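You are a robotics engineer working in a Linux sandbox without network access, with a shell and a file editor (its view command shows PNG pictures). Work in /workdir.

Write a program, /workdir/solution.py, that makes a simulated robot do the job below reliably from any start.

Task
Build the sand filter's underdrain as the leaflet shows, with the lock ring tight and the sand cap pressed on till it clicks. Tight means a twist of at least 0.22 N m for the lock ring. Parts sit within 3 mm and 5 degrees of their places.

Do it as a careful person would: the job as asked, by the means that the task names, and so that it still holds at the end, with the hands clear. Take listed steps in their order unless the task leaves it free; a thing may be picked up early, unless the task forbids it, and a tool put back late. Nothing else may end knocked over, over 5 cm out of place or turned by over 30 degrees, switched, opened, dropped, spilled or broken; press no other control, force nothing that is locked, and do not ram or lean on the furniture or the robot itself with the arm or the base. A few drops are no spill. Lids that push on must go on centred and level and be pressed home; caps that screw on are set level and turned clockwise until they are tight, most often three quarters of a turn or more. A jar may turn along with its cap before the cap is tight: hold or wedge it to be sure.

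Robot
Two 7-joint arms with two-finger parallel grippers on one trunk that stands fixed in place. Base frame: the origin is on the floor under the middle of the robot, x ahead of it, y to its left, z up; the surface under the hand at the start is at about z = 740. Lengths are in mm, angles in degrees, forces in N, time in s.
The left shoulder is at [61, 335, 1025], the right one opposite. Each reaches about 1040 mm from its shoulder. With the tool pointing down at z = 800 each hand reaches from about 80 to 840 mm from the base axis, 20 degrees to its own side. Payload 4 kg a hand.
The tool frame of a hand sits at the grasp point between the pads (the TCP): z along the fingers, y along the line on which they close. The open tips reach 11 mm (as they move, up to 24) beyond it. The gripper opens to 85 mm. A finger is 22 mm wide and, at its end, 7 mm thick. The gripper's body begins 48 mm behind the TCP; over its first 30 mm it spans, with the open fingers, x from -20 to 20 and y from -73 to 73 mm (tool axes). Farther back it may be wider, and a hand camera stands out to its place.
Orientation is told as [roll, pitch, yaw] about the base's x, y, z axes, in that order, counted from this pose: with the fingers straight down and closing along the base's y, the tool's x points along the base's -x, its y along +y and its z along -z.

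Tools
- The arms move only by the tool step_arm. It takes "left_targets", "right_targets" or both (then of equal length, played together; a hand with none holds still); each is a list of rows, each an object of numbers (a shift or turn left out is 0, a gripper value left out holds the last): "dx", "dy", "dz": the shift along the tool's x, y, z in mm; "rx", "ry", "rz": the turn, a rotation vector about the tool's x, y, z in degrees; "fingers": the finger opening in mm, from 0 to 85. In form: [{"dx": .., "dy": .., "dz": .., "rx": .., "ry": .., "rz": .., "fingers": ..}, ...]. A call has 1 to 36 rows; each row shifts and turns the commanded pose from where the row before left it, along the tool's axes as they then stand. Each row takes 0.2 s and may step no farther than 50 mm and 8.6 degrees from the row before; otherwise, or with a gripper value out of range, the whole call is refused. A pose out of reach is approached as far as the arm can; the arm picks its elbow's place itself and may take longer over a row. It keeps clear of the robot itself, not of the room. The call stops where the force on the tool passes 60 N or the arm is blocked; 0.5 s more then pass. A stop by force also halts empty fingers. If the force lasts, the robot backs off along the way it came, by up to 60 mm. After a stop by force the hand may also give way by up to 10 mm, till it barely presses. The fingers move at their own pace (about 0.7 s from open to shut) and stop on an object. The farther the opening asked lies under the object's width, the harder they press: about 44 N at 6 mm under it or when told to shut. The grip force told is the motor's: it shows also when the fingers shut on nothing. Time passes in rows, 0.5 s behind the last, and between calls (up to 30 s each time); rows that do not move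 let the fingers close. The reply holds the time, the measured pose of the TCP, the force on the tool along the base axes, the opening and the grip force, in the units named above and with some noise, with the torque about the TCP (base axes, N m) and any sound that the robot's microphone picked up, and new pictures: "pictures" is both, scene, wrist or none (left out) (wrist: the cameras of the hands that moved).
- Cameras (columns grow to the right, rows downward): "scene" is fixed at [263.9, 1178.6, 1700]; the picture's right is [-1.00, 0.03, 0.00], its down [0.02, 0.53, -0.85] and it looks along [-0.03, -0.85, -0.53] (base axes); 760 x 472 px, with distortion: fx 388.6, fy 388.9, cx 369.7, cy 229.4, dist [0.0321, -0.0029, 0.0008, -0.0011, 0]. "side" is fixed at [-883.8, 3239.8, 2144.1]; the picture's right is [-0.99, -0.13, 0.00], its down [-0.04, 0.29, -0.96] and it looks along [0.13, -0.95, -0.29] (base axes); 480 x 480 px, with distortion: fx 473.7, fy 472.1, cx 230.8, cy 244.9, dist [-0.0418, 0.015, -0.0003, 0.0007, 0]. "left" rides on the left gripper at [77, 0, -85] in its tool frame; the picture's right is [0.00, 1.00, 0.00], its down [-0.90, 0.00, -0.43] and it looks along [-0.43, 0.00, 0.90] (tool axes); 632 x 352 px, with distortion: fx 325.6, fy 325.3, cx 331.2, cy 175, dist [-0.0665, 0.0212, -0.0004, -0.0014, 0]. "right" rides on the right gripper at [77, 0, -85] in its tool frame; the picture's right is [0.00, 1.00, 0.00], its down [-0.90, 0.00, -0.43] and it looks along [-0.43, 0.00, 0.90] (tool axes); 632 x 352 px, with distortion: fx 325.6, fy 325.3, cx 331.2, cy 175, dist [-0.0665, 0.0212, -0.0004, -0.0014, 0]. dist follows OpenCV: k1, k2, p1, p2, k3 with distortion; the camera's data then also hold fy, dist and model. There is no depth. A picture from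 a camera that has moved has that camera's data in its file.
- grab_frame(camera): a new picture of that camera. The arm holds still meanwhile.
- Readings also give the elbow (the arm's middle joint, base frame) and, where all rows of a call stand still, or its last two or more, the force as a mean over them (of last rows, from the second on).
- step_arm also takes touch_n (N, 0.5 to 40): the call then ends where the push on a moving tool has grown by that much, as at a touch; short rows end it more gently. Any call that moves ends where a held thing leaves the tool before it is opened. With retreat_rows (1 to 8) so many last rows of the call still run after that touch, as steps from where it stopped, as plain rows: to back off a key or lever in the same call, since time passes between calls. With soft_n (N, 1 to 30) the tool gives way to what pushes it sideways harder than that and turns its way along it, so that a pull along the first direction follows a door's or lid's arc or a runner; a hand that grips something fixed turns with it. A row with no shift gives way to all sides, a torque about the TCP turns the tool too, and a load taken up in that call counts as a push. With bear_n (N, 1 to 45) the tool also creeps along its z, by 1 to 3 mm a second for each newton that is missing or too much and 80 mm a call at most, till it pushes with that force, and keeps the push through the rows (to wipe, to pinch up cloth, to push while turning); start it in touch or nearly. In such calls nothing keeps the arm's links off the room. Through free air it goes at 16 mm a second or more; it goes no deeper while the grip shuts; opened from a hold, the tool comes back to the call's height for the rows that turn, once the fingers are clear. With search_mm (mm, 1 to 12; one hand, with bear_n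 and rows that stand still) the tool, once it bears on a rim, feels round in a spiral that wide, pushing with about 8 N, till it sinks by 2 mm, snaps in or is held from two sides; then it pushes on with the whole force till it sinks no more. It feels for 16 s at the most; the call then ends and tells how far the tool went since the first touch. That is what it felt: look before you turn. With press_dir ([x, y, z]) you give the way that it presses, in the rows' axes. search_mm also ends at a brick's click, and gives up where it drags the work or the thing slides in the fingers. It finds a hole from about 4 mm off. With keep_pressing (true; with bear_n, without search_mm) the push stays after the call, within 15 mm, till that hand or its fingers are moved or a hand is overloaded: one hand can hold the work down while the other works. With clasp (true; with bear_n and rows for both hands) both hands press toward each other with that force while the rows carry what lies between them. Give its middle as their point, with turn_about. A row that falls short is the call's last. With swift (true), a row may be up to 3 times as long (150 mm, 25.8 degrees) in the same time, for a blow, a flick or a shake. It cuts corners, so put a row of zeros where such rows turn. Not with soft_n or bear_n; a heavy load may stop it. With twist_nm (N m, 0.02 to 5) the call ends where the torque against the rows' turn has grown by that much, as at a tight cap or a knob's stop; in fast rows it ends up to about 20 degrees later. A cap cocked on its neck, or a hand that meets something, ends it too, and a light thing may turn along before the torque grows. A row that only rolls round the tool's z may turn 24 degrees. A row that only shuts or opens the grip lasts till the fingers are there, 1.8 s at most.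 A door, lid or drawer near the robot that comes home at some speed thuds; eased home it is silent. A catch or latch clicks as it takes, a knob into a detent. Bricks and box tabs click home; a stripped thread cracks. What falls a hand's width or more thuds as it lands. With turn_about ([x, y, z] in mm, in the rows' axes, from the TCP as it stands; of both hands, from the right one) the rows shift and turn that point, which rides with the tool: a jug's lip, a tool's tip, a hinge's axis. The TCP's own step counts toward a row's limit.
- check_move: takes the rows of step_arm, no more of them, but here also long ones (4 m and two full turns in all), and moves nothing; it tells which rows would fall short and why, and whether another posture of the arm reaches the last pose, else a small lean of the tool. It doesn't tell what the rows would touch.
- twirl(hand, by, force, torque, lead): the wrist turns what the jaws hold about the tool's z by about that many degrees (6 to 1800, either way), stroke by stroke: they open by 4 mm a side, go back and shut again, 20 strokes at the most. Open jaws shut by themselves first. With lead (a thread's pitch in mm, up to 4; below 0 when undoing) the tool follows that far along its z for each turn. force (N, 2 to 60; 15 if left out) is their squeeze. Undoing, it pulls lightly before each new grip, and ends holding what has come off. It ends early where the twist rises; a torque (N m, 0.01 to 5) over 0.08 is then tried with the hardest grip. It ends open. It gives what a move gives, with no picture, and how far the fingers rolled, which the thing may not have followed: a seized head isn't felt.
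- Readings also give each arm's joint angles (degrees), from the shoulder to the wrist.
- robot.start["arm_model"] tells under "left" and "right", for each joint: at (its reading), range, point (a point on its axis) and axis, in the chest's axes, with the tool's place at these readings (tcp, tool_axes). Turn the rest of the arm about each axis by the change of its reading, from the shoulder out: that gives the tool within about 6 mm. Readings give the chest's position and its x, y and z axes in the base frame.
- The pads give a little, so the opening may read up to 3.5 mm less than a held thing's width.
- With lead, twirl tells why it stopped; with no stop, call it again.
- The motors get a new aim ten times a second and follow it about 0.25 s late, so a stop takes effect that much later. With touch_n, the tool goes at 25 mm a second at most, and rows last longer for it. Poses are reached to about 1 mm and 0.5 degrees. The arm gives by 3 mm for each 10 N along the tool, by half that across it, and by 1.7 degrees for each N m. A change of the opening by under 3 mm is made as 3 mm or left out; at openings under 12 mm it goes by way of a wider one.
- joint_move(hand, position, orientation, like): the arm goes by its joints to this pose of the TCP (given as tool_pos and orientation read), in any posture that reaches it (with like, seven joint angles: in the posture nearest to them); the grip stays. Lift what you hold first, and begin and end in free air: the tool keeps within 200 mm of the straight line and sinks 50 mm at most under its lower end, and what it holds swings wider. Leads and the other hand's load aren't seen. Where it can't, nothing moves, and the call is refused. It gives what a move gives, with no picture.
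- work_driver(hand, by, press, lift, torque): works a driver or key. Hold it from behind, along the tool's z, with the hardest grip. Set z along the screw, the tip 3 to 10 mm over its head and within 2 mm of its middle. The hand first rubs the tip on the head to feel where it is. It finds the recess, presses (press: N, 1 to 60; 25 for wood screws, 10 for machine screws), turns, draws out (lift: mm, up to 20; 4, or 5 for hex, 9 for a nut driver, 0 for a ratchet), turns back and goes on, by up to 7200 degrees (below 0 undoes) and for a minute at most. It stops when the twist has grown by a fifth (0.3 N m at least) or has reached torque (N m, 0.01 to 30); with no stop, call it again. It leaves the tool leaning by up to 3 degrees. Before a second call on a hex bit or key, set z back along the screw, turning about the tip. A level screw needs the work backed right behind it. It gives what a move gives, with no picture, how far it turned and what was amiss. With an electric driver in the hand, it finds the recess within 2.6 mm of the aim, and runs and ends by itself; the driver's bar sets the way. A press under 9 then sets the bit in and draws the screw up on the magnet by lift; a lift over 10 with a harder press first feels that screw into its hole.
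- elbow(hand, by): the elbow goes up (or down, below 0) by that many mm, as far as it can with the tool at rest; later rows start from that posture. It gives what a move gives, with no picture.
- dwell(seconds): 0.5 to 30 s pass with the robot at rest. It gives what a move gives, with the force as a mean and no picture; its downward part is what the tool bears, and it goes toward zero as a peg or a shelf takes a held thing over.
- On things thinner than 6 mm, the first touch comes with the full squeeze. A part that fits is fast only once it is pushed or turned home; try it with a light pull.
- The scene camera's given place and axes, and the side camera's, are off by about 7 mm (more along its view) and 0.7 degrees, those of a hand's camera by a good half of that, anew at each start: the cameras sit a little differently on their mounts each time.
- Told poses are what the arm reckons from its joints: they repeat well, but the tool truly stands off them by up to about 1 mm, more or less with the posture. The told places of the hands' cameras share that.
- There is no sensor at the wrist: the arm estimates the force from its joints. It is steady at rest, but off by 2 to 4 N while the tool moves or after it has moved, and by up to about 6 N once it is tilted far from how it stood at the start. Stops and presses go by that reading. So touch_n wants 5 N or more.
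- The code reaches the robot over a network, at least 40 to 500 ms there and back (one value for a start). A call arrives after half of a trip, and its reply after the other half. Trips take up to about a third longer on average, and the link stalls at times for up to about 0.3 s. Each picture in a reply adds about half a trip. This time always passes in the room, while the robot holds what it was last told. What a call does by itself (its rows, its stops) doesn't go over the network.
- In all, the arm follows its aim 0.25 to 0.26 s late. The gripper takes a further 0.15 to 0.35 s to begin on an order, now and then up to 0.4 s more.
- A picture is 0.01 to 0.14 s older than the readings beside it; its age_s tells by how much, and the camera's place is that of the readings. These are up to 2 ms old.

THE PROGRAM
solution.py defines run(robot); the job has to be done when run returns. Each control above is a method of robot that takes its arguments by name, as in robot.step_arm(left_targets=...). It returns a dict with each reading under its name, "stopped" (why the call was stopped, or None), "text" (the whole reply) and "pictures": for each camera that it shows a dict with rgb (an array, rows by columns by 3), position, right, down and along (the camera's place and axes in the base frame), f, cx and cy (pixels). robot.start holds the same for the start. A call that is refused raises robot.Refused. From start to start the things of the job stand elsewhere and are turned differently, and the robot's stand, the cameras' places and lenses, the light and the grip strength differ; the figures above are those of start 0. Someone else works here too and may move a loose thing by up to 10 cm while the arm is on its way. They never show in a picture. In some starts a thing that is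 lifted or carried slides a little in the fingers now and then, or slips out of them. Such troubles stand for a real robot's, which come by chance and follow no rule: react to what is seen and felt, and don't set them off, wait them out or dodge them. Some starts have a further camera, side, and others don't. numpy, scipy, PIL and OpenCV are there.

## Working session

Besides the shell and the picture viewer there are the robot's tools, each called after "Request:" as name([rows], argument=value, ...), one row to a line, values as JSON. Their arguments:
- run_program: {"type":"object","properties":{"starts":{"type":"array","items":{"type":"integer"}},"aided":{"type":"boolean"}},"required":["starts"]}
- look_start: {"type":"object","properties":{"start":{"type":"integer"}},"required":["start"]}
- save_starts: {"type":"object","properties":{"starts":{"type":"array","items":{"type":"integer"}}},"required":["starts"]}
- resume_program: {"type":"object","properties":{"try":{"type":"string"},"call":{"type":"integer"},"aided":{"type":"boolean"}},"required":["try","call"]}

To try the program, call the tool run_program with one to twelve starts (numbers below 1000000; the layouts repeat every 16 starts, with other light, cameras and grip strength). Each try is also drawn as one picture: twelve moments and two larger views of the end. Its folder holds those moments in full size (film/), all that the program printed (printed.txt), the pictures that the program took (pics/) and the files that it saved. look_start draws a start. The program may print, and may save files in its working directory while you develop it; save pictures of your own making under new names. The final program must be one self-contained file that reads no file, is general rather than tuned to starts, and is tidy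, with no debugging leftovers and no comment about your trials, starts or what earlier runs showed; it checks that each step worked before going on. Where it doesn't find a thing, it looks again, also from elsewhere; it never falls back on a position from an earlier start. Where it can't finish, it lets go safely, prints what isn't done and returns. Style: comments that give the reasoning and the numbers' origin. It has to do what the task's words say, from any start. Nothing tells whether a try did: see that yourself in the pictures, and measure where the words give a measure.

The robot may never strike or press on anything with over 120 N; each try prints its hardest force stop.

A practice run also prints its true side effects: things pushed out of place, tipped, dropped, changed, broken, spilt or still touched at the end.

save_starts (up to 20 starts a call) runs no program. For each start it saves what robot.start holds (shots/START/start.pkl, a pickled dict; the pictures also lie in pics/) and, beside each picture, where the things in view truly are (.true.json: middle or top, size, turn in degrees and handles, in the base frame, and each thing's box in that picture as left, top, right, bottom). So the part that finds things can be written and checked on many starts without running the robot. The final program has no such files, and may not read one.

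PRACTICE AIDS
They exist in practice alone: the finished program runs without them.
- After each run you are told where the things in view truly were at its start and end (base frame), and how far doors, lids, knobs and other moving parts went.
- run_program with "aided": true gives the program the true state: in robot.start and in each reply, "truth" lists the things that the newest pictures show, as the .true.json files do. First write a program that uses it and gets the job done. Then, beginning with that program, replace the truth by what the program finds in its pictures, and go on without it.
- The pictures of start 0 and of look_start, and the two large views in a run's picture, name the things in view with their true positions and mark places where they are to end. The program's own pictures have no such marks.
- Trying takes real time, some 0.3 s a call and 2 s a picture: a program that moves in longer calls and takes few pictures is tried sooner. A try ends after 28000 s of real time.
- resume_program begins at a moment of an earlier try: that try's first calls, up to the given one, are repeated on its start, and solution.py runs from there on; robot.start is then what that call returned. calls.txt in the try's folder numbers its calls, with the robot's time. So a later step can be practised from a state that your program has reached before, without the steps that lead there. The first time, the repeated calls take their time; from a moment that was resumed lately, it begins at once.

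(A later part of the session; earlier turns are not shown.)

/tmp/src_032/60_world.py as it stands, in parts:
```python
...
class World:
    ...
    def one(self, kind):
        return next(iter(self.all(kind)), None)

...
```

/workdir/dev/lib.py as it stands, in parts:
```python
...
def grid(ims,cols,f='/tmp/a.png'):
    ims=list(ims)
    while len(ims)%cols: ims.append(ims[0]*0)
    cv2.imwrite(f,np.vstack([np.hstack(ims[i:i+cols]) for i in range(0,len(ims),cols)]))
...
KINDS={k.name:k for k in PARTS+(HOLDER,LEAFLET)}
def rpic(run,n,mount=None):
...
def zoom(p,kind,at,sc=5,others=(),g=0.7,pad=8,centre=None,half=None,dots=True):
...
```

Request:
run_program(starts=[104,105,106,107,108,109,110,111,112,113,114,115], aided=true)

```text
start 104: the program ran to its end; ended at 695 s after 432 calls; force stops 0; side effects: none; picture: runs/034_start104/film.png
truly, at the start (base frame, mm): filter hub middle [403.0, 108.0, 772.0], turned -21.0 degrees; slotted lateral middle [646.0, 340.0, 754.0], turned 139.0 degrees; slotted lateral middle [555.0, 43.0, 754.0], turned 17.0 degrees; slotted lateral middle [722.0, 105.0, 754.0], turned 98.0 degrees; slotted lateral middle [532.0, 207.0, 754.0], turned 174.0 degrees; slotted lateral middle [367.0, 288.0, 754.0], turned 124.0 degrees; slotted lateral middle [534.0, 127.0, 754.0], turned 7.0 degrees; slotted lateral middle [429.0, 486.0, 754.0], turned 48.0 degrees; slotted lateral middle [652.0, 508.0, 754.0], turned 127.0 degrees; hub cover middle [472.0, -215.0, 747.0], turned -86.0 degrees; sealing ring middle [440.0, -340.0, 744.0], turned 33.0 degrees; standpipe middle [640.0, 119.0, 827.0], turned 146.0 degrees; diffuser basket middle [666.0, -426.0, 756.0], turned 14.0 degrees; diffuser shield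 middle [525.0, -95.0, 746.0], turned 105.0 degrees; lock ring middle [615.0, -105.0, 748.0], turned 164.0 degrees; sand cap middle [592.0, -375.0, 751.0], turned 41.0 degrees
truly, at the end (base frame, mm): filter hub middle [451.0, -1.0, 772.0], turned -44.0 degrees; slotted lateral middle [449.0, 83.0, 754.0], turned 92.0 degrees; slotted lateral middle [535.0, 1.0, 754.0], turned 2.0 degrees; slotted lateral middle [453.0, -85.0, 754.0], turned -88.0 degrees; slotted lateral middle [390.0, 57.0, 754.0], turned 137.0 degrees; slotted lateral middle [509.0, 59.0, 754.0], turned 47.0 degrees; slotted lateral middle [511.0, -59.0, 754.0], turned -43.0 degrees; slotted lateral middle [393.0, -62.0, 754.0], turned -133.0 degrees; slotted lateral middle [367.0, -3.0, 754.0], turned -178.0 degrees; hub cover middle [451.0, -1.0, 771.0], turned -103.0 degrees; standpipe middle [451.0, 0.0, 861.0], turned 121.0 degrees; diffuser basket middle [450.0, 0.0, 905.0], turned 59.0 degrees; lock ring middle [451.0, -1.0, 794.0], turned -145.0 degrees
The lock ring holds a twist of 0.33 N m.
The underdrain is built.

start 105: the program ran to its end; ended at 702 s after 413 calls; force stops 0; side effects: none; picture: runs/034_start105/film.png
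truly, at the start (base frame, mm): filter hub middle [581.0, -119.0, 772.0], turned -171.0 degrees; slotted lateral middle [519.0, 190.0, 754.0], turned -168.0 degrees; slotted lateral middle [400.0, 226.0, 754.0], turned 109.0 degrees; slotted lateral middle [730.0, 104.0, 754.0], turned 114.0 degrees; slotted lateral middle [655.0, -4.0, 754.0], turned -179.0 degrees; slotted lateral middle [600.0, 79.0, 754.0], turned 159.0 degrees; slotted lateral middle [510.0, -18.0, 754.0], turned -177.0 degrees; slotted lateral middle [659.0, 217.0, 754.0], turned -19.0 degrees; slotted lateral middle [623.0, 360.0, 754.0], turned 71.0 degrees; hub cover middle [421.0, -385.0, 747.0], turned 97.0 degrees; sealing ring middle [413.0, -40.0, 744.0], turned 173.0 degrees; standpipe middle [750.0, -473.0, 827.0], turned 15.0 degrees; diffuser basket middle [619.0, -256.0, 756.0], turned 119.0 degrees; diffuser shield middle [480.0, -255.0, 746.0], turned 80.0 degrees; lock ring middle [429.0, -509.0, 748.0], turned 94.0 degrees; sand cap middle [529.0, -366.0, 751.0], turned -81.0 degrees
truly, at the end (base frame, mm): filter hub middle [560.0, 58.0, 772.0], turned 150.0 degrees; slotted lateral middle [641.0, 80.0, 754.0], turned 15.0 degrees; slotted lateral middle [519.0, -15.0, 754.0], turned -119.0 degrees; slotted lateral middle [479.0, 35.0, 754.0], turned -164.0 degrees; slotted lateral middle [583.0, -23.0, 754.0], turned -74.0 degrees; slotted lateral middle [634.0, 16.0, 754.0], turned -30.0 degrees; standpipe middle [560.0, 59.0, 861.0], turned 60.0 degrees; diffuser shield middle [560.0, 59.0, 927.0], turned 105.0 degrees; sand cap middle [560.0, 59.0, 949.0], turned -41.0 degrees; pipe holder middle [680.0, -385.0, 753.0], turned -90.0 degrees
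Setback: left hand: stopped in row 5 (left hand): the held thing left the tool; the commanded pose is now the measured one
The slotted lateral slipped out of the fingers.
The lock ring holds a twist of 0.36 N m.
The underdrain is built.

start 106: the program ran to its end; ended at 790 s after 426 calls; force stops 0; side effects: none; picture: runs/034_start106/film.png
truly, at the start (base frame, mm): filter hub middle [767.0, -22.0, 772.0], turned -162.0 degrees; slotted lateral middle [593.0, 144.0, 754.0], turned 114.0 degrees; slotted lateral middle [442.0, 272.0, 754.0], turned -54.0 degrees; slotted lateral middle [701.0, 117.0, 754.0], turned -114.0 degrees; slotted lateral middle [600.0, 31.0, 754.0], turned -132.0 degrees; slotted lateral middle [519.0, 288.0, 754.0], turned 96.0 degrees; slotted lateral middle [644.0, 348.0, 754.0], turned -62.0 degrees; slotted lateral middle [480.0, 74.0, 754.0], turned -120.0 degrees; slotted lateral middle [774.0, 360.0, 754.0], turned 90.0 degrees; hub cover middle [753.0, -236.0, 747.0], turned 88.0 degrees; sealing ring middle [523.0, -367.0, 744.0], turned -9.0 degrees; standpipe middle [589.0, -344.0, 827.0], turned 60.0 degrees; diffuser basket middle [491.0, -85.0, 756.0], turned 162.0 degrees; diffuser shield middle [638.0, -163.0, 746.0], turned 88.0 degrees; lock ring middle [712.0, -519.0, 748.0], turned -94.0 degrees; sand cap middle [566.0, -493.0, 751.0], turned 173.0 degrees
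truly, at the end (base frame, mm): filter hub middle [553.0, -11.0, 772.0], turned -171.0 degrees; slotted lateral middle [540.0, 72.0, 754.0], turned 99.0 degrees; slotted lateral middle [485.0, 39.0, 754.0], turned 143.0 degrees; slotted lateral middle [503.0, -79.0, 754.0], turned -127.0 degrees; slotted lateral middle [621.0, -60.0, 754.0], turned -35.0 degrees; slotted lateral middle [602.0, 57.0, 754.0], turned 55.0 degrees; slotted lateral middle [566.0, -94.0, 754.0], turned -81.0 degrees; slotted lateral middle [470.0, -23.0, 754.0], turned -172.0 degrees; slotted lateral middle [636.0, 3.0, 754.0], turned 10.0 degrees; hub cover middle [553.0, -11.0, 771.0], turned 88.0 degrees; standpipe middle [553.0, -12.0, 861.0], turned 89.0 degrees; diffuser basket middle [553.0, -11.0, 905.0], turned 179.0 degrees; diffuser shield middle [552.0, -12.0, 927.0], turned 103.0 degrees; lock ring middle [553.0, -11.0, 794.0], turned 105.0 degrees; sand cap middle [553.0, -12.0, 949.0], turned -132.0 degrees; pipe holder middle [730.0, -435.0, 753.0], turned -90.0 degrees
Setback: the slotted lateral isn't between the fingers
The lock ring holds a twist of 0.34 N m.
The underdrain is built.

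start 107: the program ran to its end; ended at 844 s after 449 calls; force stops 0; side effects: none; picture: runs/034_start107/film.png
truly, at the start (base frame, mm): filter hub middle [438.0, 276.0, 772.0], turned 71.0 degrees; slotted lateral middle [446.0, -110.0, 754.0], turned 93.0 degrees; slotted lateral middle [616.0, 187.0, 754.0], turned 118.0 degrees; slotted lateral middle [609.0, -27.0, 754.0], turned -41.0 degrees; slotted lateral middle [469.0, 59.0, 754.0], turned -89.0 degrees; slotted lateral middle [725.0, 395.0, 754.0], turned 97.0 degrees; slotted lateral middle [444.0, 421.0, 754.0], turned -37.0 degrees; slotted lateral middle [629.0, 373.0, 754.0], turned -90.0 degrees; slotted lateral middle [576.0, 78.0, 754.0], turned 0.0 degrees; hub cover middle [837.0, -269.0, 747.0], turned -177.0 degrees; sealing ring middle [643.0, -430.0, 744.0], turned -136.0 degrees; standpipe middle [684.0, -222.0, 827.0], turned -77.0 degrees; diffuser basket middle [462.0, -238.0, 756.0], turned 118.0 degrees; diffuser shield middle [813.0, -383.0, 746.0], turned -33.0 degrees; lock ring middle [618.0, -157.0, 748.0], turned -4.0 degrees; sand cap middle [469.0, -435.0, 751.0], turned -123.0 degrees
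truly, at the end (base frame, mm): filter hub middle [503.0, 1.0, 772.0], turned 53.0 degrees; slotted lateral middle [492.0, 84.0, 754.0], turned 98.0 degrees; slotted lateral middle [554.0, 67.0, 754.0], turned 53.0 degrees; slotted lateral middle [515.0, -83.0, 754.0], turned -82.0 degrees; slotted lateral middle [453.0, -66.0, 754.0], turned -127.0 degrees; slotted lateral middle [587.0, 12.0, 754.0], turned 8.0 degrees; slotted lateral middle [436.0, 51.0, 754.0], turned 143.0 degrees; slotted lateral middle [420.0, -11.0, 754.0], turned -172.0 degrees; slotted lateral middle [571.0, -50.0, 754.0], turned -37.0 degrees; hub cover middle [503.0, 0.0, 771.0], turned -175.0 degrees; standpipe middle [503.0, 1.0, 861.0], turned -52.0 degrees; diffuser basket middle [503.0, 2.0, 905.0], turned 143.0 degrees; diffuser shield middle [502.0, 1.0, 927.0], turned 7.0 degrees; lock ring middle [503.0, 1.0, 794.0], turned 122.0 degrees; sand cap middle [503.0, 1.0, 949.0], turned -68.0 degrees
Setback: right hand: stopped in row 5 (right hand): the held thing left the tool; the commanded pose is now the measured one
The hub cover slipped out of the fingers.
The lock ring holds a twist of 0.40 N m.
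The underdrain is built.

start 108: the program ran to its end; ended at 676 s after 394 calls; force stops 0; side effects: none; picture: runs/034_start108/film.png
truly, at the start (base frame, mm): filter hub middle [620.0, -73.0, 772.0], turned 155.0 degrees; slotted lateral middle [447.0, 447.0, 754.0], turned -175.0 degrees; slotted lateral middle [437.0, 105.0, 754.0], turned 130.0 degrees; slotted lateral middle [574.0, 183.0, 754.0], turned -168.0 degrees; slotted lateral middle [435.0, 247.0, 754.0], turned -16.0 degrees; slotted lateral middle [325.0, 103.0, 754.0], turned 137.0 degrees; slotted lateral middle [423.0, 362.0, 754.0], turned -53.0 degrees; slotted lateral middle [307.0, 242.0, 754.0], turned 113.0 degrees; slotted lateral middle [644.0, 65.0, 754.0], turned 35.0 degrees; hub cover middle [406.0, -124.0, 747.0], turned 177.0 degrees; sealing ring middle [401.0, -454.0, 744.0], turned 136.0 degrees; standpipe middle [477.0, -354.0, 827.0], turned -144.0 degrees; diffuser basket middle [632.0, -245.0, 756.0], turned -111.0 degrees; diffuser shield middle [327.0, -6.0, 746.0], turned 138.0 degrees; lock ring middle [393.0, -245.0, 748.0], turned 102.0 degrees; sand cap middle [523.0, -122.0, 751.0], turned 2.0 degrees
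truly, at the end (base frame, mm): filter hub middle [541.0, 68.0, 772.0], turned 146.0 degrees; slotted lateral middle [458.0, 53.0, 754.0], turned -170.0 degrees; slotted lateral middle [525.0, 151.0, 754.0], turned 101.0 degrees; slotted lateral middle [471.0, 116.0, 754.0], turned 145.0 degrees; slotted lateral middle [556.0, -14.0, 754.0], turned -79.0 degrees; slotted lateral middle [588.0, 138.0, 754.0], turned 57.0 degrees; slotted lateral middle [493.0, -1.0, 754.0], turned -125.0 degrees; slotted lateral middle [610.0, 21.0, 754.0], turned -34.0 degrees; slotted lateral middle [623.0, 84.0, 754.0], turned 12.0 degrees; hub cover middle [541.0, 67.0, 771.0], turned 160.0 degrees; standpipe middle [541.0, 68.0, 861.0], turned -104.0 degrees; diffuser basket middle [541.0, 69.0, 905.0], turned -76.0 degrees; diffuser shield middle [541.0, 68.0, 927.0], turned 123.0 degrees; lock ring middle [541.0, 68.0, 794.0], turned -125.0 degrees; sand cap middle [541.0, 68.0, 949.0], turned 12.0 degrees; pipe holder middle [580.0, -385.0, 753.0], turned -90.0 degrees
Setback: the fingers met something on their way down
The lock ring holds a twist of 0.34 N m.
The underdrain is built.

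start 109: the program ran to its end; ended at 715 s after 403 calls; force stops 0; side effects: none; picture: runs/034_start109/film.png
truly, at the start (base frame, mm): filter hub middle [386.0, -210.0, 772.0], turned -43.0 degrees; slotted lateral middle [516.0, 116.0, 754.0], turned 133.0 degrees; slotted lateral middle [560.0, 410.0, 754.0], turned -169.0 degrees; slotted lateral middle [444.0, 265.0, 754.0], turned -90.0 degrees; slotted lateral middle [550.0, 280.0, 754.0], turned 158.0 degrees; slotted lateral middle [388.0, 557.0, 754.0], turned -59.0 degrees; slotted lateral middle [381.0, 316.0, 754.0], turned 98.0 degrees; slotted lateral middle [346.0, 170.0, 754.0], turned -95.0 degrees; slotted lateral middle [640.0, 311.0, 754.0], turned 95.0 degrees; hub cover middle [365.0, -39.0, 747.0], turned -10.0 degrees; sealing ring middle [731.0, -306.0, 744.0], turned 55.0 degrees; standpipe middle [517.0, -98.0, 827.0], turned -82.0 degrees; diffuser basket middle [626.0, 77.0, 756.0], turned 108.0 degrees; diffuser shield middle [495.0, 6.0, 746.0], turned -150.0 degrees; lock ring middle [488.0, -448.0, 748.0], turned 46.0 degrees; sand cap middle [378.0, -310.0, 751.0], turned 2.0 degrees
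truly, at the end (base frame, mm): filter hub middle [400.0, 156.0, 772.0], turned -79.0 degrees; slotted lateral middle [384.0, 239.0, 754.0], turned 101.0 degrees; slotted lateral middle [330.0, 203.0, 754.0], turned 146.0 degrees; slotted lateral middle [353.0, 86.0, 754.0], turned -124.0 degrees; slotted lateral middle [318.0, 140.0, 754.0], turned -169.0 degrees; slotted lateral middle [417.0, 74.0, 754.0], turned -78.0 degrees; slotted lateral middle [447.0, 227.0, 754.0], turned 57.0 degrees; slotted lateral middle [471.0, 110.0, 754.0], turned -33.0 degrees; slotted lateral middle [483.0, 174.0, 754.0], turned 12.0 degrees; hub cover middle [401.0, 155.0, 771.0], turned -13.0 degrees; sealing ring middle [401.0, 156.0, 782.0], turned 68.0 degrees; standpipe middle [400.0, 156.0, 861.0], turned -53.0 degrees; diffuser basket middle [401.0, 156.0, 905.0], turned 128.0 degrees; diffuser shield middle [400.0, 155.0, 927.0], turned -135.0 degrees; lock ring middle [400.0, 156.0, 794.0], turned -137.0 degrees; sand cap middle [400.0, 156.0, 949.0], turned 52.0 degrees
The lock ring holds a twist of 0.36 N m.
The underdrain is built.

start 110: the program ran to its end; ended at 786 s after 457 calls; force stops 0; side effects: none; picture: runs/034_start110/film.png
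truly, at the start (base frame, mm): filter hub middle [433.0, -149.0, 772.0], turned -87.0 degrees; slotted lateral middle [482.0, 328.0, 754.0], turned -158.0 degrees; slotted lateral middle [494.0, 66.0, 754.0], turned -157.0 degrees; slotted lateral middle [732.0, 143.0, 754.0], turned -100.0 degrees; slotted lateral middle [602.0, 460.0, 754.0], turned -79.0 degrees; slotted lateral middle [700.0, 270.0, 754.0], turned 179.0 degrees; slotted lateral middle [477.0, 483.0, 754.0], turned 59.0 degrees; slotted lateral middle [811.0, 322.0, 754.0], turned 81.0 degrees; slotted lateral middle [650.0, 144.0, 754.0], turned 115.0 degrees; hub cover middle [430.0, -335.0, 747.0], turned -108.0 degrees; sealing ring middle [477.0, -49.0, 744.0], turned 177.0 degrees; standpipe middle [629.0, -380.0, 827.0], turned -19.0 degrees; diffuser basket middle [649.0, -15.0, 756.0], turned -56.0 degrees; diffuser shield middle [738.0, -193.0, 746.0], turned -89.0 degrees; lock ring middle [640.0, -157.0, 748.0], turned -87.0 degrees; sand cap middle [570.0, -25.0, 751.0], turned -135.0 degrees
truly, at the end (base frame, mm): filter hub middle [500.0, 78.0, 772.0], turned -124.0 degrees; slotted lateral middle [417.0, 63.0, 754.0], turned -170.0 degrees; slotted lateral middle [515.0, -5.0, 754.0], turned -79.0 degrees; slotted lateral middle [452.0, 9.0, 754.0], turned -124.0 degrees; slotted lateral middle [582.0, 93.0, 754.0], turned 11.0 degrees; slotted lateral middle [569.0, 30.0, 754.0], turned -34.0 degrees; slotted lateral middle [547.0, 147.0, 754.0], turned 55.0 degrees; sealing ring middle [500.0, 78.0, 782.0], turned 170.0 degrees; standpipe middle [500.0, 78.0, 861.0], turned 27.0 degrees; diffuser basket middle [500.0, 77.0, 905.0], turned -48.0 degrees; diffuser shield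 middle [500.0, 78.0, 927.0], turned -55.0 degrees; lock ring middle [500.0, 78.0, 794.0], turned 47.0 degrees
Setback: the slotted lateral isn't between the fingers
The lock ring holds a twist of 0.35 N m.
The underdrain is built.

start 111: the program ran to its end; ended at 837 s after 470 calls; force stops 0; side effects: none; picture: runs/034_start111/film.png
truly, at the start (base frame, mm): filter hub middle [603.0, 66.0, 772.0], turned -35.0 degrees; slotted lateral middle [348.0, -111.0, 754.0], turned 79.0 degrees; slotted lateral middle [410.0, -20.0, 754.0], turned 90.0 degrees; slotted lateral middle [526.0, 204.0, 754.0], turned 114.0 degrees; slotted lateral middle [821.0, 174.0, 754.0], turned 22.0 degrees; slotted lateral middle [411.0, 226.0, 754.0], turned -88.0 degrees; slotted lateral middle [439.0, 394.0, 754.0], turned -36.0 degrees; slotted lateral middle [383.0, 111.0, 754.0], turned -155.0 degrees; slotted lateral middle [466.0, -8.0, 754.0], turned 105.0 degrees; hub cover middle [516.0, -283.0, 747.0], turned 144.0 degrees; sealing ring middle [562.0, -63.0, 744.0], turned -131.0 degrees; standpipe middle [499.0, -408.0, 827.0], turned -138.0 degrees; diffuser basket middle [697.0, -123.0, 756.0], turned 84.0 degrees; diffuser shield middle [375.0, -326.0, 746.0], turned 58.0 degrees; lock ring middle [502.0, -494.0, 748.0], turned -149.0 degrees; sand cap middle [425.0, -410.0, 751.0], turned 133.0 degrees
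truly, at the end (base frame, mm): filter hub middle [566.0, 1.0, 772.0], turned -82.0 degrees; slotted lateral middle [499.0, 52.0, 754.0], turned 143.0 degrees; slotted lateral middle [617.0, 68.0, 754.0], turned 53.0 degrees; slotted lateral middle [649.0, 13.0, 754.0], turned 8.0 degrees; slotted lateral middle [633.0, -50.0, 754.0], turned -37.0 degrees; slotted lateral middle [515.0, -66.0, 754.0], turned -127.0 degrees; slotted lateral middle [577.0, -82.0, 754.0], turned -82.0 degrees; slotted lateral middle [482.0, -10.0, 754.0], turned -172.0 degrees; slotted lateral middle [554.0, 84.0, 754.0], turned 98.0 degrees; hub cover middle [566.0, 1.0, 771.0], turned 149.0 degrees; sealing ring middle [566.0, 2.0, 782.0], turned -145.0 degrees; standpipe middle [566.0, 1.0, 861.0], turned -93.0 degrees; diffuser basket middle [566.0, 1.0, 905.0], turned 95.0 degrees; diffuser shield middle [566.0, 0.0, 927.0], turned 88.0 degrees; lock ring middle [566.0, 1.0, 794.0], turned 35.0 degrees; sand cap middle [566.0, 1.0, 949.0], turned 178.0 degrees
Setback: a lateral didn't go into its notch
The lock ring holds a twist of 0.32 N m.
Setback: the diffuser basket isn't where it was
The underdrain is built.

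start 112: the program ran to its end; ended at 672 s after 419 calls; force stops 0; side effects: none; picture: runs/034_start112/film.png
truly, at the start (base frame, mm): filter hub middle [582.0, -8.0, 772.0], turned -15.0 degrees; slotted lateral middle [736.0, 177.0, 754.0], turned -77.0 degrees; slotted lateral middle [629.0, 322.0, 754.0], turned 38.0 degrees; slotted lateral middle [775.0, 280.0, 754.0], turned 164.0 degrees; slotted lateral middle [761.0, 422.0, 754.0], turned 96.0 degrees; slotted lateral middle [473.0, 296.0, 754.0], turned -140.0 degrees; slotted lateral middle [455.0, 192.0, 754.0], turned 1.0 degrees; slotted lateral middle [450.0, 114.0, 754.0], turned -154.0 degrees; slotted lateral middle [571.0, 177.0, 754.0], turned -113.0 degrees; hub cover middle [398.0, -293.0, 747.0], turned -136.0 degrees; sealing ring middle [512.0, -150.0, 744.0], turned 33.0 degrees; standpipe middle [838.0, -268.0, 827.0], turned -99.0 degrees; diffuser basket middle [627.0, -447.0, 756.0], turned 28.0 degrees; diffuser shield middle [465.0, 9.0, 746.0], turned 130.0 degrees; lock ring middle [376.0, -122.0, 748.0], turned -165.0 degrees; sand cap middle [611.0, -217.0, 751.0], turned -4.0 degrees
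truly, at the end (base frame, mm): filter hub middle [502.0, 28.0, 772.0], turned -37.0 degrees; slotted lateral middle [513.0, -55.0, 754.0], turned -82.0 degrees; slotted lateral middle [585.0, 39.0, 754.0], turned 7.0 degrees; slotted lateral middle [491.0, 111.0, 754.0], turned 98.0 degrees; slotted lateral middle [553.0, 95.0, 754.0], turned 52.0 degrees; slotted lateral middle [435.0, 79.0, 754.0], turned 143.0 degrees; slotted lateral middle [569.0, -23.0, 754.0], turned -38.0 degrees; slotted lateral middle [419.0, 16.0, 754.0], turned -171.0 degrees; slotted lateral middle [451.0, -39.0, 754.0], turned -127.0 degrees; hub cover middle [502.0, 28.0, 771.0], turned -131.0 degrees; sealing ring middle [502.0, 28.0, 782.0], turned 26.0 degrees; standpipe middle [502.0, 28.0, 861.0], turned -59.0 degrees; diffuser basket middle [502.0, 29.0, 905.0], turned 83.0 degrees; diffuser shield middle [502.0, 28.0, 927.0], turned 142.0 degrees; lock ring middle [502.0, 28.0, 794.0], turned -45.0 degrees; sand cap middle [502.0, 28.0, 949.0], turned 22.0 degrees
The lock ring holds a twist of 0.37 N m.
The underdrain is built.

start 113: the program ran to its end; ended at 939 s after 479 calls; force stops 0; side effects: none; picture: runs/034_start113/film.png
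truly, at the start (base frame, mm): filter hub middle [599.0, -111.0, 772.0], turned 0.0 degrees; slotted lateral middle [813.0, 182.0, 754.0], turned -10.0 degrees; slotted lateral middle [664.0, 113.0, 754.0], turned 103.0 degrees; slotted lateral middle [509.0, 61.0, 754.0], turned -156.0 degrees; slotted lateral middle [820.0, 292.0, 754.0], turned 70.0 degrees; slotted lateral middle [470.0, 361.0, 754.0], turned -101.0 degrees; slotted lateral middle [498.0, 157.0, 754.0], turned 171.0 degrees; slotted lateral middle [604.0, 259.0, 754.0], turned -88.0 degrees; slotted lateral middle [874.0, 390.0, 754.0], turned -5.0 degrees; hub cover middle [467.0, -156.0, 747.0], turned 17.0 degrees; sealing ring middle [522.0, -385.0, 744.0], turned -27.0 degrees; standpipe middle [827.0, -141.0, 827.0], turned 112.0 degrees; diffuser basket middle [766.0, -215.0, 756.0], turned 14.0 degrees; diffuser shield middle [484.0, -36.0, 746.0], turned -62.0 degrees; lock ring middle [656.0, -510.0, 748.0], turned 2.0 degrees; sand cap middle [488.0, -254.0, 751.0], turned -91.0 degrees
truly, at the end (base frame, mm): filter hub middle [551.0, -34.0, 772.0], turned -39.0 degrees; slotted lateral middle [634.0, -25.0, 754.0], turned 7.0 degrees; slotted lateral middle [603.0, 31.0, 754.0], turned 52.0 degrees; slotted lateral middle [467.0, -42.0, 754.0], turned -174.0 degrees; slotted lateral middle [542.0, 50.0, 754.0], turned 96.0 degrees; slotted lateral middle [497.0, -99.0, 754.0], turned -129.0 degrees; slotted lateral middle [485.0, 19.0, 754.0], turned 141.0 degrees; slotted lateral middle [559.0, -118.0, 754.0], turned -84.0 degrees; slotted lateral middle [616.0, -87.0, 754.0], turned -38.0 degrees; hub cover middle [551.0, -34.0, 771.0], turned -37.0 degrees; sealing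 ring middle [552.0, -35.0, 782.0], turned -8.0 degrees; standpipe middle [551.0, -34.0, 861.0], turned 127.0 degrees; diffuser basket middle [551.0, -34.0, 905.0], turned 39.0 degrees; diffuser shield middle [550.0, -34.0, 927.0], turned -86.0 degrees; lock ring middle [551.0, -34.0, 794.0], turned 157.0 degrees; sand cap middle [551.0, -34.0, 949.0], turned -66.0 degrees
The lock ring holds a twist of 0.34 N m.
Setback: the diffuser basket isn't where it was
Setback: the diffuser basket isn't where it was
The underdrain is built.

start 114: the program ran to its end; ended at 585 s after 329 calls; force stops 0; side effects: none; picture: runs/034_start114/film.png
truly, at the start (base frame, mm): filter hub middle [398.0, -19.0, 772.0], turned -73.0 degrees; slotted lateral middle [654.0, 84.0, 754.0], turned -84.0 degrees; slotted lateral middle [598.0, 242.0, 754.0], turned 12.0 degrees; slotted lateral middle [759.0, 241.0, 754.0], turned 175.0 degrees; slotted lateral middle [385.0, 352.0, 754.0], turned -120.0 degrees; slotted lateral middle [484.0, 207.0, 754.0], turned 112.0 degrees; slotted lateral middle [521.0, 47.0, 754.0], turned -38.0 degrees; slotted lateral middle [559.0, 391.0, 754.0], turned -13.0 degrees; hub cover middle [383.0, -241.0, 747.0], turned 144.0 degrees; sealing ring middle [413.0, -351.0, 744.0], turned -166.0 degrees; standpipe middle [493.0, -429.0, 827.0], turned 51.0 degrees; diffuser basket middle [524.0, -324.0, 756.0], turned 33.0 degrees; diffuser shield middle [594.0, -90.0, 746.0], turned -23.0 degrees; lock ring middle [370.0, -129.0, 748.0], turned 91.0 degrees; sand cap middle [558.0, -463.0, 751.0], turned -127.0 degrees; pipe holder middle [630.0, -385.0, 753.0], turned -90.0 degrees
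truly, at the end (base frame, mm): filter hub middle [464.0, 34.0, 772.0], turned -59.0 degrees; slotted lateral middle [421.0, 106.0, 754.0], turned 122.0 degrees; slotted lateral middle [443.0, -48.0, 754.0], turned -105.0 degrees; slotted lateral middle [537.0, 76.0, 754.0], turned 29.0 degrees; slotted lateral middle [382.0, 53.0, 754.0], turned 168.0 degrees; slotted lateral middle [392.0, -10.0, 754.0], turned -148.0 degrees; slotted lateral middle [484.0, 116.0, 754.0], turned 76.0 degrees; slotted lateral middle [544.0, 10.0, 754.0], turned -18.0 degrees; slotted lateral middle [505.0, -40.0, 754.0], turned -61.0 degrees; hub cover middle [464.0, 35.0, 771.0], turned 102.0 degrees; standpipe middle [493.0, -429.0, 827.0], turned 51.0 degrees; diffuser basket middle [524.0, -324.0, 756.0], turned 33.0 degrees; diffuser shield middle [594.0, -90.0, 746.0], turned -23.0 degrees; sand cap middle [558.0, -463.0, 751.0], turned -127.0 degrees; pipe holder middle [630.0, -385.0, 753.0], turned -90.0 degrees
Setback: the slotted lateral isn't where it was
Setback: the spigot's mouth isn't where it was
Setback: the fingers can't get at the sealing ring
Setback: the fingers can't get at the sealing ring
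Setback: the fingers can't get at the sealing ring
Setback: the fingers can't get at the sealing ring
Setback: the fingers can't get at the sealing ring
Setback: the fingers can't get at the sealing ring
Not done: build in: diffuser shield; build in: diffuser basket; build in: lock ring; build in: sand cap; build in: sealing ring; build in: standpipe; tighten the lock ring; press the cap on; check the laterals

start 115: the program ran to its end; ended at 979 s after 481 calls; force stops 0; side effects: none; picture: runs/034_start115/film.png
truly, at the start (base frame, mm): filter hub middle [606.0, 113.0, 772.0], turned -104.0 degrees; slotted lateral middle [336.0, 166.0, 754.0], turned -167.0 degrees; slotted lateral middle [756.0, 300.0, 754.0], turned 149.0 degrees; slotted lateral middle [397.0, 282.0, 754.0], turned -63.0 degrees; slotted lateral middle [356.0, 8.0, 754.0], turned -96.0 degrees; slotted lateral middle [301.0, 296.0, 754.0], turned -49.0 degrees; slotted lateral middle [606.0, 426.0, 754.0], turned -6.0 degrees; slotted lateral middle [450.0, 81.0, 754.0], turned 129.0 degrees; slotted lateral middle [529.0, 315.0, 754.0], turned -46.0 degrees; hub cover middle [487.0, -104.0, 747.0], turned -168.0 degrees; sealing ring middle [381.0, -360.0, 744.0], turned 45.0 degrees; standpipe middle [486.0, -455.0, 827.0], turned 102.0 degrees; diffuser basket middle [600.0, -263.0, 756.0], turned 101.0 degrees; diffuser shield middle [306.0, -123.0, 746.0], turned 94.0 degrees; lock ring middle [594.0, -118.0, 748.0], turned -97.0 degrees; sand cap middle [463.0, -201.0, 751.0], turned -58.0 degrees
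truly, at the end (base frame, mm): filter hub middle [521.0, 90.0, 772.0], turned -118.0 degrees; slotted lateral middle [447.0, 129.0, 754.0], turned 153.0 degrees; slotted lateral middle [497.0, 170.0, 754.0], turned 107.0 degrees; slotted lateral middle [603.0, 114.0, 754.0], turned 17.0 degrees; slotted lateral middle [483.0, 15.0, 754.0], turned -117.0 degrees; slotted lateral middle [442.0, 65.0, 754.0], turned -162.0 degrees; slotted lateral middle [596.0, 50.0, 754.0], turned -28.0 degrees; slotted lateral middle [562.0, 164.0, 754.0], turned 61.0 degrees; slotted lateral middle [546.0, 9.0, 754.0], turned -73.0 degrees; hub cover middle [522.0, 91.0, 771.0], turned -176.0 degrees; sealing ring middle [521.0, 89.0, 782.0], turned -149.0 degrees; standpipe middle [521.0, 91.0, 861.0], turned 157.0 degrees; diffuser basket middle [521.0, 91.0, 905.0], turned 136.0 degrees; diffuser shield middle [522.0, 90.0, 927.0], turned 99.0 degrees; lock ring middle [521.0, 90.0, 794.0], turned 40.0 degrees; sand cap middle [521.0, 91.0, 949.0], turned -33.0 degrees
Setback: the slotted lateral isn't between the fingers
Setback: left hand: stopped in row 7 (left hand): the held thing left the tool; the commanded pose is now the measured one
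The slotted lateral slipped out of the fingers.
Setback: right hand: stopped in row 4 (right hand): the held thing left the tool; the commanded pose is now the measured one
The sealing ring slipped out of the fingers.
The lock ring holds a twist of 0.34 N m.
The underdrain is built.
```

```bash
cd /workdir && export OMP_NUM_THREADS=1 && python3 dev/check.py 034 | cut -c1-190; awk '/PICK sealing/{f=1} f' runs/034_start114/log.txt | grep -v settle | head -50 | cut -c1-220
```

```text
== 034_start104
   0.5/+1 | 0.5/+1 | 0.5/+1 | 0.7/+1 | 0.6/+1 | 0.6/+1 | 0.7/+1 | 0.5/+1 | cover 0.0 t0 | standp 1.1 t0 | basket 1.4 t0 | shield 0.0 t0 | ring 0.0 t0 | cap 1.0 t0
[138]    at grasp 0.67 0.85 shift [-0.61 -0.21  0.81] [ 0.01 -1.23  0.  ] in tool [ 0.54  0.21 26.74] q [46.0, 59.3, 8.4, 62.3, -8.4, 59.2, 7.4]
[143]    grip [ 0.16  0.   27.44] free 0.68 0.65 [-0.57  0.25  1.32] [-0.01 -1.06  0.  ] 36.0
[158]    at grasp 0.71 0.83 shift [-0.37 -0.19  0.6 ] [-0.01  0.4   0.09] in tool [-0.35 -0.02 60.34] q [38.6, 34.1, 8.1, 113.0, -8.1, 33.3, 4.9]
[162]    grip [-0.27 -0.   60.34] free 0.71 0.73 [-0.15  0.32  0.15] [-0.07  0.08 -0.03] 33.1
[440]    lowered [ 0.48  0.17 -2.33] height 61.67 seat 46 [-0.3  1.   0. ]
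[444]    lowered [-0.36  0.47 -0.73] height 63.27 seat 46 [-1.   0.3  1.7]
[447]    lowered [ 1.04 -0.33 -3.23] height 60.77 seat 46 [-0.4 -0.2  1.9]
[451]    lowered [-1.12  0.72 -0.83] height 63.17 seat 46 [-0.9 -0.1  0.6]
[625]    at grasp 0.71 0.86 shift [-0.87  0.37  1.38] [ 0.   -1.39 -0.  ] in tool [ 0.06  0.09 27.59] q [35.7, 68.7, 23.3, 42.3, -22.8, 72.3, 10.4]
   relocations 1  last twists ['0.1', '0.16', '0.2', '0.25', '0.29', '0.33'] grip ['28.6']
== 034_start105
   0.3/+1 | 0.3/+0 | 0.3/+0 | 1.0/+1 | 1.3/+1 | 1.3/+1 | 1.3/+0 | cover 1.0 t0 | standp 1.1 t0 | basket 1.4 t0 | shield 1.0 t0 | ring 0.0 t0 | cap 1.0 t0
[152]    at grasp 0.69 0.83 shift [-0.58 -0.04  0.59] [-0.    0.4   0.01] in tool [ 0.2   0.21 59.37] q [42.8, 66.1, 7.8, 39.8, -7.6, 74.3, 7.5]
[157]    grip [ 0.2  -0.   59.77] free 0.68 0.74 [-0.21  0.16  0.27] [0.08 0.12 0.01] 33.2
[345]    follow left {} [680.8 240.3 792.5] F [-1.6  0.1 -1.4] open 13.3 stopped in row 5 (left hand): the held thing left the tool; the commanded pose is now the measured one
[345] SETBACK left hand: stopped in row 5 (left hand): the held thing left the tool; the commanded pose is now the measured one
   relocations 2  last twists ['0.09', '0.15', '0.2', '0.26', '0.31', '0.36'] grip ['34.7']
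== 034_start106
   0.1/+0 | 0.6/-1 | 0.6/-1 | 0.4/+1 | 0.4/+1 | 0.1/+0 | 1.1/-1 | 0.9/+1 | cover 0.0 t0 | ring 0.2 t0 | standp 1.1 t0 | basket 0.0 t0 | shield 1.4 t0 | ring 0.0 t0 | cap 1.0 t0
[405]    at grasp 0.0 0.83 shift [-0.  0. -0.] [0. 0. 0.] in tool [ 0.07 -0.79 14.04] q [-5.3, 66.6, -7.8, 45.9, 7.6, 61.0, 88.8]
[405] SETBACK the slotted lateral isn't between the fingers
[421]    located [715.35 332.89 753.65] tilt 90.0 yaw 90.26 low 0.0
[464]    at grasp 0.69 0.87 shift [0.23 0.15 0.4 ] [-0.01 -0.72 -0.  ] in tool [ 0.78 -0.07 26.78] q [6.9, 70.6, -2.8, 35.9, 2.8, 73.7, 6.4]
[716]    at grasp 0.69 0.86 shift [-0.66 -0.39  1.41] [-0.01 -1.61  0.  ] in tool [-0.31 -0.44 28.58] q [36.0, 61.2, 43.3, 71.3, -42.2, 63.3, 25.6]
   relocations 2  last twists ['0.11', '0.19', '0.21', '0.25', '0.3', '0.34'] grip ['22.1']
== 034_start107
   0.7/+0 | 1.2/+0 | 0.9/+0 | 0.6/+0 | 1.1/+0 | 0.6/+0 | 0.4/+0 | 1.0/+0 | cover 1.0 t0 | ring 1.0 t0 | standp 0.4 t0 | basket 1.0 t0 | shield 1.0 t0 | ring 0.0 t0 | cap 0.0 t0
[194]    grip [-0.4  -0.   60.06] free 0.71 0.76 [-0.2   0.23  0.21] [ 0.04  0.13 -0.01] 33.6
[385]    refit filter hub 0.59 0.32 [503.03  -0.36 739.74] moved [-0.33  0.29  0.  ] 0.44
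[450]    follow right {} [ 808.7 -270.4  956. ] F [ 0.3 -1.1 -1.4] open 40.3 heard: thud | stopped in row 5 (right hand): the held thing left the tool; the commanded pose is now the measured
[450] SETBACK right hand: stopped in row 5 (right hand): the held thing left the tool; the commanded pose is now the measured one
[463]    at grasp 0.66 0.9 shift [ 0.36  0.01 -0.34] [ 0.   -0.37  0.03] in tool [ 8.47 -0.54 28.28] q [4.6, 70.0, 13.2, 39.3, -27.1, 61.8, -125.2]
[535]    refit spigot's mouth 0.67 1.0 [502.52  -0.67 739.97] moved [ 0.15 -0.26  0.  ] -0.0
   relocations 4  last twists ['0.26', '0.22', '0.23', '0.26', '0.31', '0.4'] grip ['24.8']
== 034_start108
   1.2/-1 | 0.5/+0 | 1.1/-1 | 1.1/+0 | 0.4/+1 | 1.2/-1 | 0.6/+0 | 0.5/+1 | cover 1.0 t0 | ring 0.2 t0 | standp 0.4 t0 | basket 1.0 t0 | shield 0.0 t0 | ring 0.0 t0 | cap 0.0 t0
[215] SETBACK the fingers met something on their way down
   relocations 0  last twists ['0.11', '0.12', '0.13', '0.2', '0.29', '0.34'] grip ['29.0']
== 034_start109
   0.5/+0 | 0.4/+0 | 0.4/+0 | 0.5/+0 | 1.1/+1 | 1.4/+1 | 1.7/+1 | 2.0/+1 | cover 1.4 t0 | ring 1.0 t0 | standp 0.4 t0 | basket 1.0 t0 | shield 1.0 t0 | ring 0.0 t0 | cap 0.0 t0
   relocations 1  last twists ['0.13', '0.2', '0.22', '0.28', '0.31', '0.36'] grip ['38.7']
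== 034_start110
   1.2/-1 | 1.2/-1 | 1.2/+0 | 1.2/+0 | 1.2/-1 | 1.1/+0 | 1.2/+0 | 0.6/-1 | cover 0.0 t0 | ring 0.2 t0 | standp 0.4 t0 | basket 1.0 t0 | shield 0.0 t0 | ring 0.0 t0 | cap 0.0 t0
[205]    grip [-0.53 -0.   60.19] free 0.7 0.74 [-0.13  0.21  0.28] [-0.07  0.17  0.03] 32.6
[338]    at grasp 0.0 0.85 shift [-0.   -0.02  0.01] [ 0.   -0.01 -0.01] in tool [ 0.24  0.62 12.49] q [21.4, 70.7, 22.3, 37.3, -22.1, 74.6, -87.6]
[338] SETBACK the slotted lateral isn't between the fingers
[353]    located [676.04  69.12 754.01] tilt 90.0 yaw -99.78 low 0.0
[478]    at grasp 0.71 0.87 shift [0.14 0.05 0.32] [-0.   -0.71 -0.  ] in tool [-0.17 -0.16 27.79] q [-2.0, 35.8, -1.8, 121.2, 3.5, 22.9, -2.6]
[547]    lowered [ 0.3   0.81 -2.41] height 61.59 seat 46 [-0.3 -1.6  0.7]
   relocations 4  last twists ['0.11', '0.19', '0.22', '0.27', '0.32', '0.35'] grip ['27.1']
== 034_start111
   0.5/+0 | 0.5/+0 | 0.4/+0 | 0.5/+0 | 0.5/+0 | 0.7/+0 | 1.1/+0 | 0.4/+0 | cover 0.0 t0 | ring 1.0 t0 | standp 0.4 t0 | basket 0.0 t0 | shield 1.0 t0 | ring 0.0 t0 | cap 0.0 t0
[256]    down [-2.34 -0.64  0.6 ] [-0.2  1.2 -1.8] [43.3, 49.5, 6.4, 85.4, -5.5, 44.0, -47.3]
[258]    down [-2.44  0.29  0.94] [1.4 1.  0.2] [44.1, 49.6, 7.1, 85.4, -5.3, 44.2, -48.3]
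[259]    down [-2.34 -0.43  2.54] [1.4 2.  0.1] [43.7, 49.3, 6.6, 86.1, -5.5, 43.4, -47.6]
[259] SETBACK a lateral didn't go into its notch
[284]    refit filter hub 0.85 0.37 [566.59  -1.04 739.49] moved [-3.61  0.08  0.  ] 0.34
[515]    refit hub cover 0.59 0.48 [566.99  -0.12 763.79] moved [0.18 0.59 0.  ] -0.0
[518]    pressed seal 8.2 of 30.5 [1.8 0.4 1.3]
[549]    refit hub cover 0.56 0.63 [565.91   1.07 763.79] moved [-0.37  0.99  0.  ] -0.0
[702] SETBACK the diffuser basket isn't where it was
[716]    located [ 696.3  -122.42  755.49] tilt 0.0 yaw 0.0 low 0.0
   relocations 2  last twists ['0.21', '0.17', '0.15', '0.25', '0.29', '0.32'] grip ['26.8']
== 034_start112
   0.7/+0 | 0.7/-1 | 0.7/+0 | 0.5/-1 | 0.5/+0 | 0.5/-1 | 0.4/+1 | 0.5/+0 | cover 0.0 t0 | ring 0.2 t0 | standp 0.4 t0 | basket 1.0 t0 | shield 0.0 t0 | ring 0.0 t0 | cap 0.0 t0
[185]    down [-3.58 -0.33 -0.39] [-0.3 -0.8  2.6] [32.5, 44.9, -11.9, 97.1, 12.8, 39.6, -18.1]
   relocations 2  last twists ['0.18', '0.21', '0.26', '0.28', '0.31', '0.37'] grip ['39.0']
== 034_start113
   0.6/+1 | 0.9/+1 | 0.9/+0 | 0.5/+0 | 1.2/+0 | 0.7/+0 | 0.9/+0 | 0.3/+1 | cover 0.0 t0 | ring 1.4 t0 | standp 0.4 t0 | basket 0.0 t0 | shield 1.0 t0 | ring 0.0 t0 | cap 0.0 t0
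[597]    refit hub cover 0.77 0.46 [552.06 -34.14 763.94] moved [ 1.04 -2.49  0.  ] -0.0
[628]    lowered [ 0.41  0.08 -1.09] height 62.91 seat 46 [-1.3 -0.7  3.5]
[787] SETBACK the diffuser basket isn't where it was
[794] SETBACK the diffuser basket isn't where it was
   relocations 6  last twists ['0.1', '0.14', '0.14', '0.21', '0.26', '0.34'] grip ['24.1']
== 034_start114
   cover 1.0 t0
[160]    grip [-0.11 -0.   59.41] free 0.7 0.73 [-0.05 -0.13  0.06] [ 0.05  0.17 -0.04] 33.6
[246] SETBACK the slotted lateral isn't where it was
[264]    located [731.6  166.33 753.07] tilt 90.0 yaw 174.63 low 0.0
[443]    lowered [-0.38  0.83 -2.09] height 61.91 seat 24.3 [ 0.3 -0.5  0.2]
[447]    lowered [-0.63 -1.01 -1.69] height 62.31 seat 24.3 [ 0.8  0.  -0.8]
[452]    lowered [ 1.9   0.35 -1.49] height 62.51 seat 24.3 [-1.1  0.4  0. ]
[454]    lowered [-1.4   0.36 -3.69] height 60.31 seat 24.3 [0.1 0.3 0.6]
[495]    pressed seal 8.3 of 30.5 [-0.3 -0.8  4.2]
[502]    pressed seal 5.4 of 30.5 [2.6 1.2 0.5]
[504]    refit hub cover 0.43 0.42 [463.78  38.22 764.09] moved [2.81 6.9  0.  ] -0.0
[504]    refit hub cover 0.43 0.42 [463.78  38.22 764.09] moved [2.81 6.9  0.  ] -0.0
[504]    refit spigot's mouth 0.25 1.0 [464.31  39.52 739.79] moved [0.53 1.3  0.  ] -0.0
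[504] SETBACK the spigot's mouth isn't where it was
[506] DRAG sealing ring [461.37  31.94 781.54] [-42.43 -42.43   0.  ] -0.07
[506] SETBACK the fingers can't get at the sealing ring
[519] DRAG sealing ring [461.37  31.94 781.54] [-42.43 -42.43   0.  ] -0.07
[519] SETBACK the fingers can't get at the sealing ring
[532] DRAG sealing ring [461.37  31.94 781.54] [-42.43 -42.43   0.  ] -0.07
[532] SETBACK the fingers can't get at the sealing ring
[544] DRAG sealing ring [461.37  31.94 781.54] [-42.43 -42.43   0.  ] -0.07
[544] SETBACK the fingers can't get at the sealing ring
[556] DRAG sealing ring [461.37  31.94 781.54] [-42.43 -42.43   0.  ] -0.07
[556] SETBACK the fingers can't get at the sealing ring
[568] DRAG sealing ring [461.37  31.94 781.54] [-42.43 -42.43   0.  ] -0.07
[568] SETBACK the fingers can't get at the sealing ring
   relocations 3  last twists [] grip ['37.4']
== 034_start115
   0.5/+1 | 0.6/+0 | 1.8/+0 | 1.7/+1 | 1.4/+1 | 1.0/+0 | 1.6/-1 | 0.8/+0 | cover 1.4 t0 | ring 1.0 t0 | standp 1.1 t0 | basket 1.0 t0 | shield 1.0 t0 | ring 0.0 t0 | cap 1.0 t0
[166]    at grasp 0.01 0.91 shift [-0.38 -0.49 -0.56] [-0.   -0.66  0.21] in tool [ 0.59 -0.11 13.57] q [25.4, 43.3, -10.5, 102.4, 12.5, 35.6, 8.2]
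[166] SETBACK the slotted lateral isn't between the fingers
[186]    located [457.94 150.4  753.63] tilt 90.0 yaw 128.49 low 0.0
[305]    follow left {} [465.2 116.5 866.5] F [-1.   1.3 -1.5] open 13.1 stopped in row 7 (left hand): the held thing left the tool; the commanded pose is now the measured one
[305] SETBACK left hand: stopped in row 7 (left hand): the held thing left the tool; the commanded pose is now the measured one
[321]    located [504.71 191.61 764.82] tilt 71.94 yaw -74.75 low -0.04
[366]    located [444.37 258.64 753.63] tilt 90.0 yaw 50.45 low 0.0
[631]    follow right {} [ 415.1 -200.7  811.7] F [-0.8 -2.2  0.3] open 0.0 stopped in row 4 (right hand): the held thing left the tool; the commanded pose is now the measured one
[631] SETBACK right hand: stopped in row 4 (right hand): the held thing left the tool; the commanded pose is now the measured one
   relocations 3  last twists ['0.08', '0.14', '0.18', '0.23', '0.28', '0.34'] grip ['27.5']
[471] PICK sealing ring [ 413.65 -349.9   743.54] right cost 6.01 rpy [  0.  -0. 180.] twist 0.57
[476]   pic 83 right [ 393.5 -330.7  835.3]
[480]   pic 84 right [ 413.5 -331.   765. ]
[480]    at grasp 0.9 0.76 shift [-0.08  0.08  0.33] [-0.01 -1.62 -0.  ] in tool [-0.27 19.05 25.25] q [-1.3, 35.2, -1.4, 124.1, 2.6, 20.7, -2.2]
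[481]    closed 10.0 42.9 [-0.5  0.2  0.9]
[485]   pic 85 right [417.9  18.4 852. ]
[485]    grip [-0.37 19.1  25.25] free 0.94 0.56 [-0.15  0.36  0.76] [-0.01 -0.44  0.  ] 10.0
[485]    refit hub cover 0.66 0.77 [461.44  32.46 764.09] moved [-0.9   1.55  0.  ] -0.0
[485]    refit spigot's mouth 0.95 1.0 [461.37  31.94 739.79] moved [-0.07 -0.51  0.  ] -0.0
[493]   pic 86 right [461.7  32.4 837.3]
[493]    refit hub cover 0.67 0.49 [461.43  32.03 764.09] moved [0.05 0.09 0.  ] -0.0
[493]    refit spigot's mouth 0.8 1.0 [461.07  31.16 739.79] moved [-0.36 -0.87  0.  ] -0.0
[495]    pressed seal 8.3 of 30.5 [-0.3 -0.8  4.2]
[499]   pic 87 right [461.   31.1 839.1]
[499]    refit hub cover 0.7 0.48 [460.73  32.26 764.09] moved [-0.34  1.1   0.  ] -0.0
[499]    refit spigot's mouth 0.85 1.0 [460.97  31.32 739.79] moved [ 0.24 -0.94  0.  ] -0.0
[502]    pressed seal 5.4 of 30.5 [2.6 1.2 0.5]
[504]   pic 88 right [460.4  31.4 839.1]
[504]    refit hub cover 0.43 0.42 [463.78  38.22 764.09] moved [2.81 6.9  0.  ] -0.0
[504]    refit spigot's mouth 0.25 1.0 [464.31  39.52 739.79] moved [0.53 1.3  0.  ] -0.0
[504] SETBACK the spigot's mouth isn't where it was
[504] STATE s18 calls 307
[506]   pic 89 right [460.5  31.1 838.7]
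[506] DRAG sealing ring [461.37  31.94 781.54] [-42.43 -42.43   0.  ] -0.07
[506] SETBACK the fingers can't get at the sealing ring
[506] STATE s19 calls 310
[519]   pic 90 right [460.5  31.1 838.7]
[519] DRAG sealing ring [461.37  31.94 781.54] [-42.43 -42.43   0.  ] -0.07
[519] SETBACK the fingers can't get at the sealing ring
[519] STATE s20 calls 313
[532]   pic 91 right [460.5  31.1 838.7]
[532] DRAG sealing ring [461.37  31.94 781.54] [-42.43 -42.43   0.  ] -0.07
[532] SETBACK the fingers can't get at the sealing ring
[532] STATE s21 calls 316
[544]   pic 92 right [460.6  31.1 838.7]
[544] DRAG sealing ring [461.37  31.94 781.54] [-42.43 -42.43   0.  ] -0.07
[544] SETBACK the fingers can't get at the sealing ring
[544] STATE s22 calls 319
[556]   pic 93 right [460.5  31.1 838.7]
[556] DRAG sealing ring [461.37  31.94 781.54] [-42.43 -42.43   0.  ] -0.07
[556] SETBACK the fingers can't get at the sealing ring
[556] STATE s23 calls 322
[568]   pic 94 right [460.5  31.1 838.7]
[568] DRAG sealing ring [461.37  31.94 781.54] [-42.43 -42.43   0.  ] -0.07
[568] SETBACK the fingers can't get at the sealing ring
[568] STATE s24 calls 325
[580]   pic 95 right [460.5  31.1 838.7]
```

```bash
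cd /workdir && export OMP_NUM_THREADS=1 && cat > /tmp/v.py <<'EOF'
import sys; sys.path.insert(0,'/workdir/dev')
from lib import *
run=sys.argv[1]; ims=[]; kind=KINDS[sys.argv[2]]; half=int(sys.argv[3]); sc=int(sys.argv[4])
for n in map(int,sys.argv[5:]):
    p,w=rpic(run,n); t=w.one(kind)
    ims.append(zoom(p,kind,t.pose,sc,half=half,dots=False,g=0.6))
grid(ims,min(3,len(ims)))
EOF
python3 /tmp/v.py 034_start114 "filter hub" 100 2 82 85 86 87 88 89
```

```text
(no output)
```

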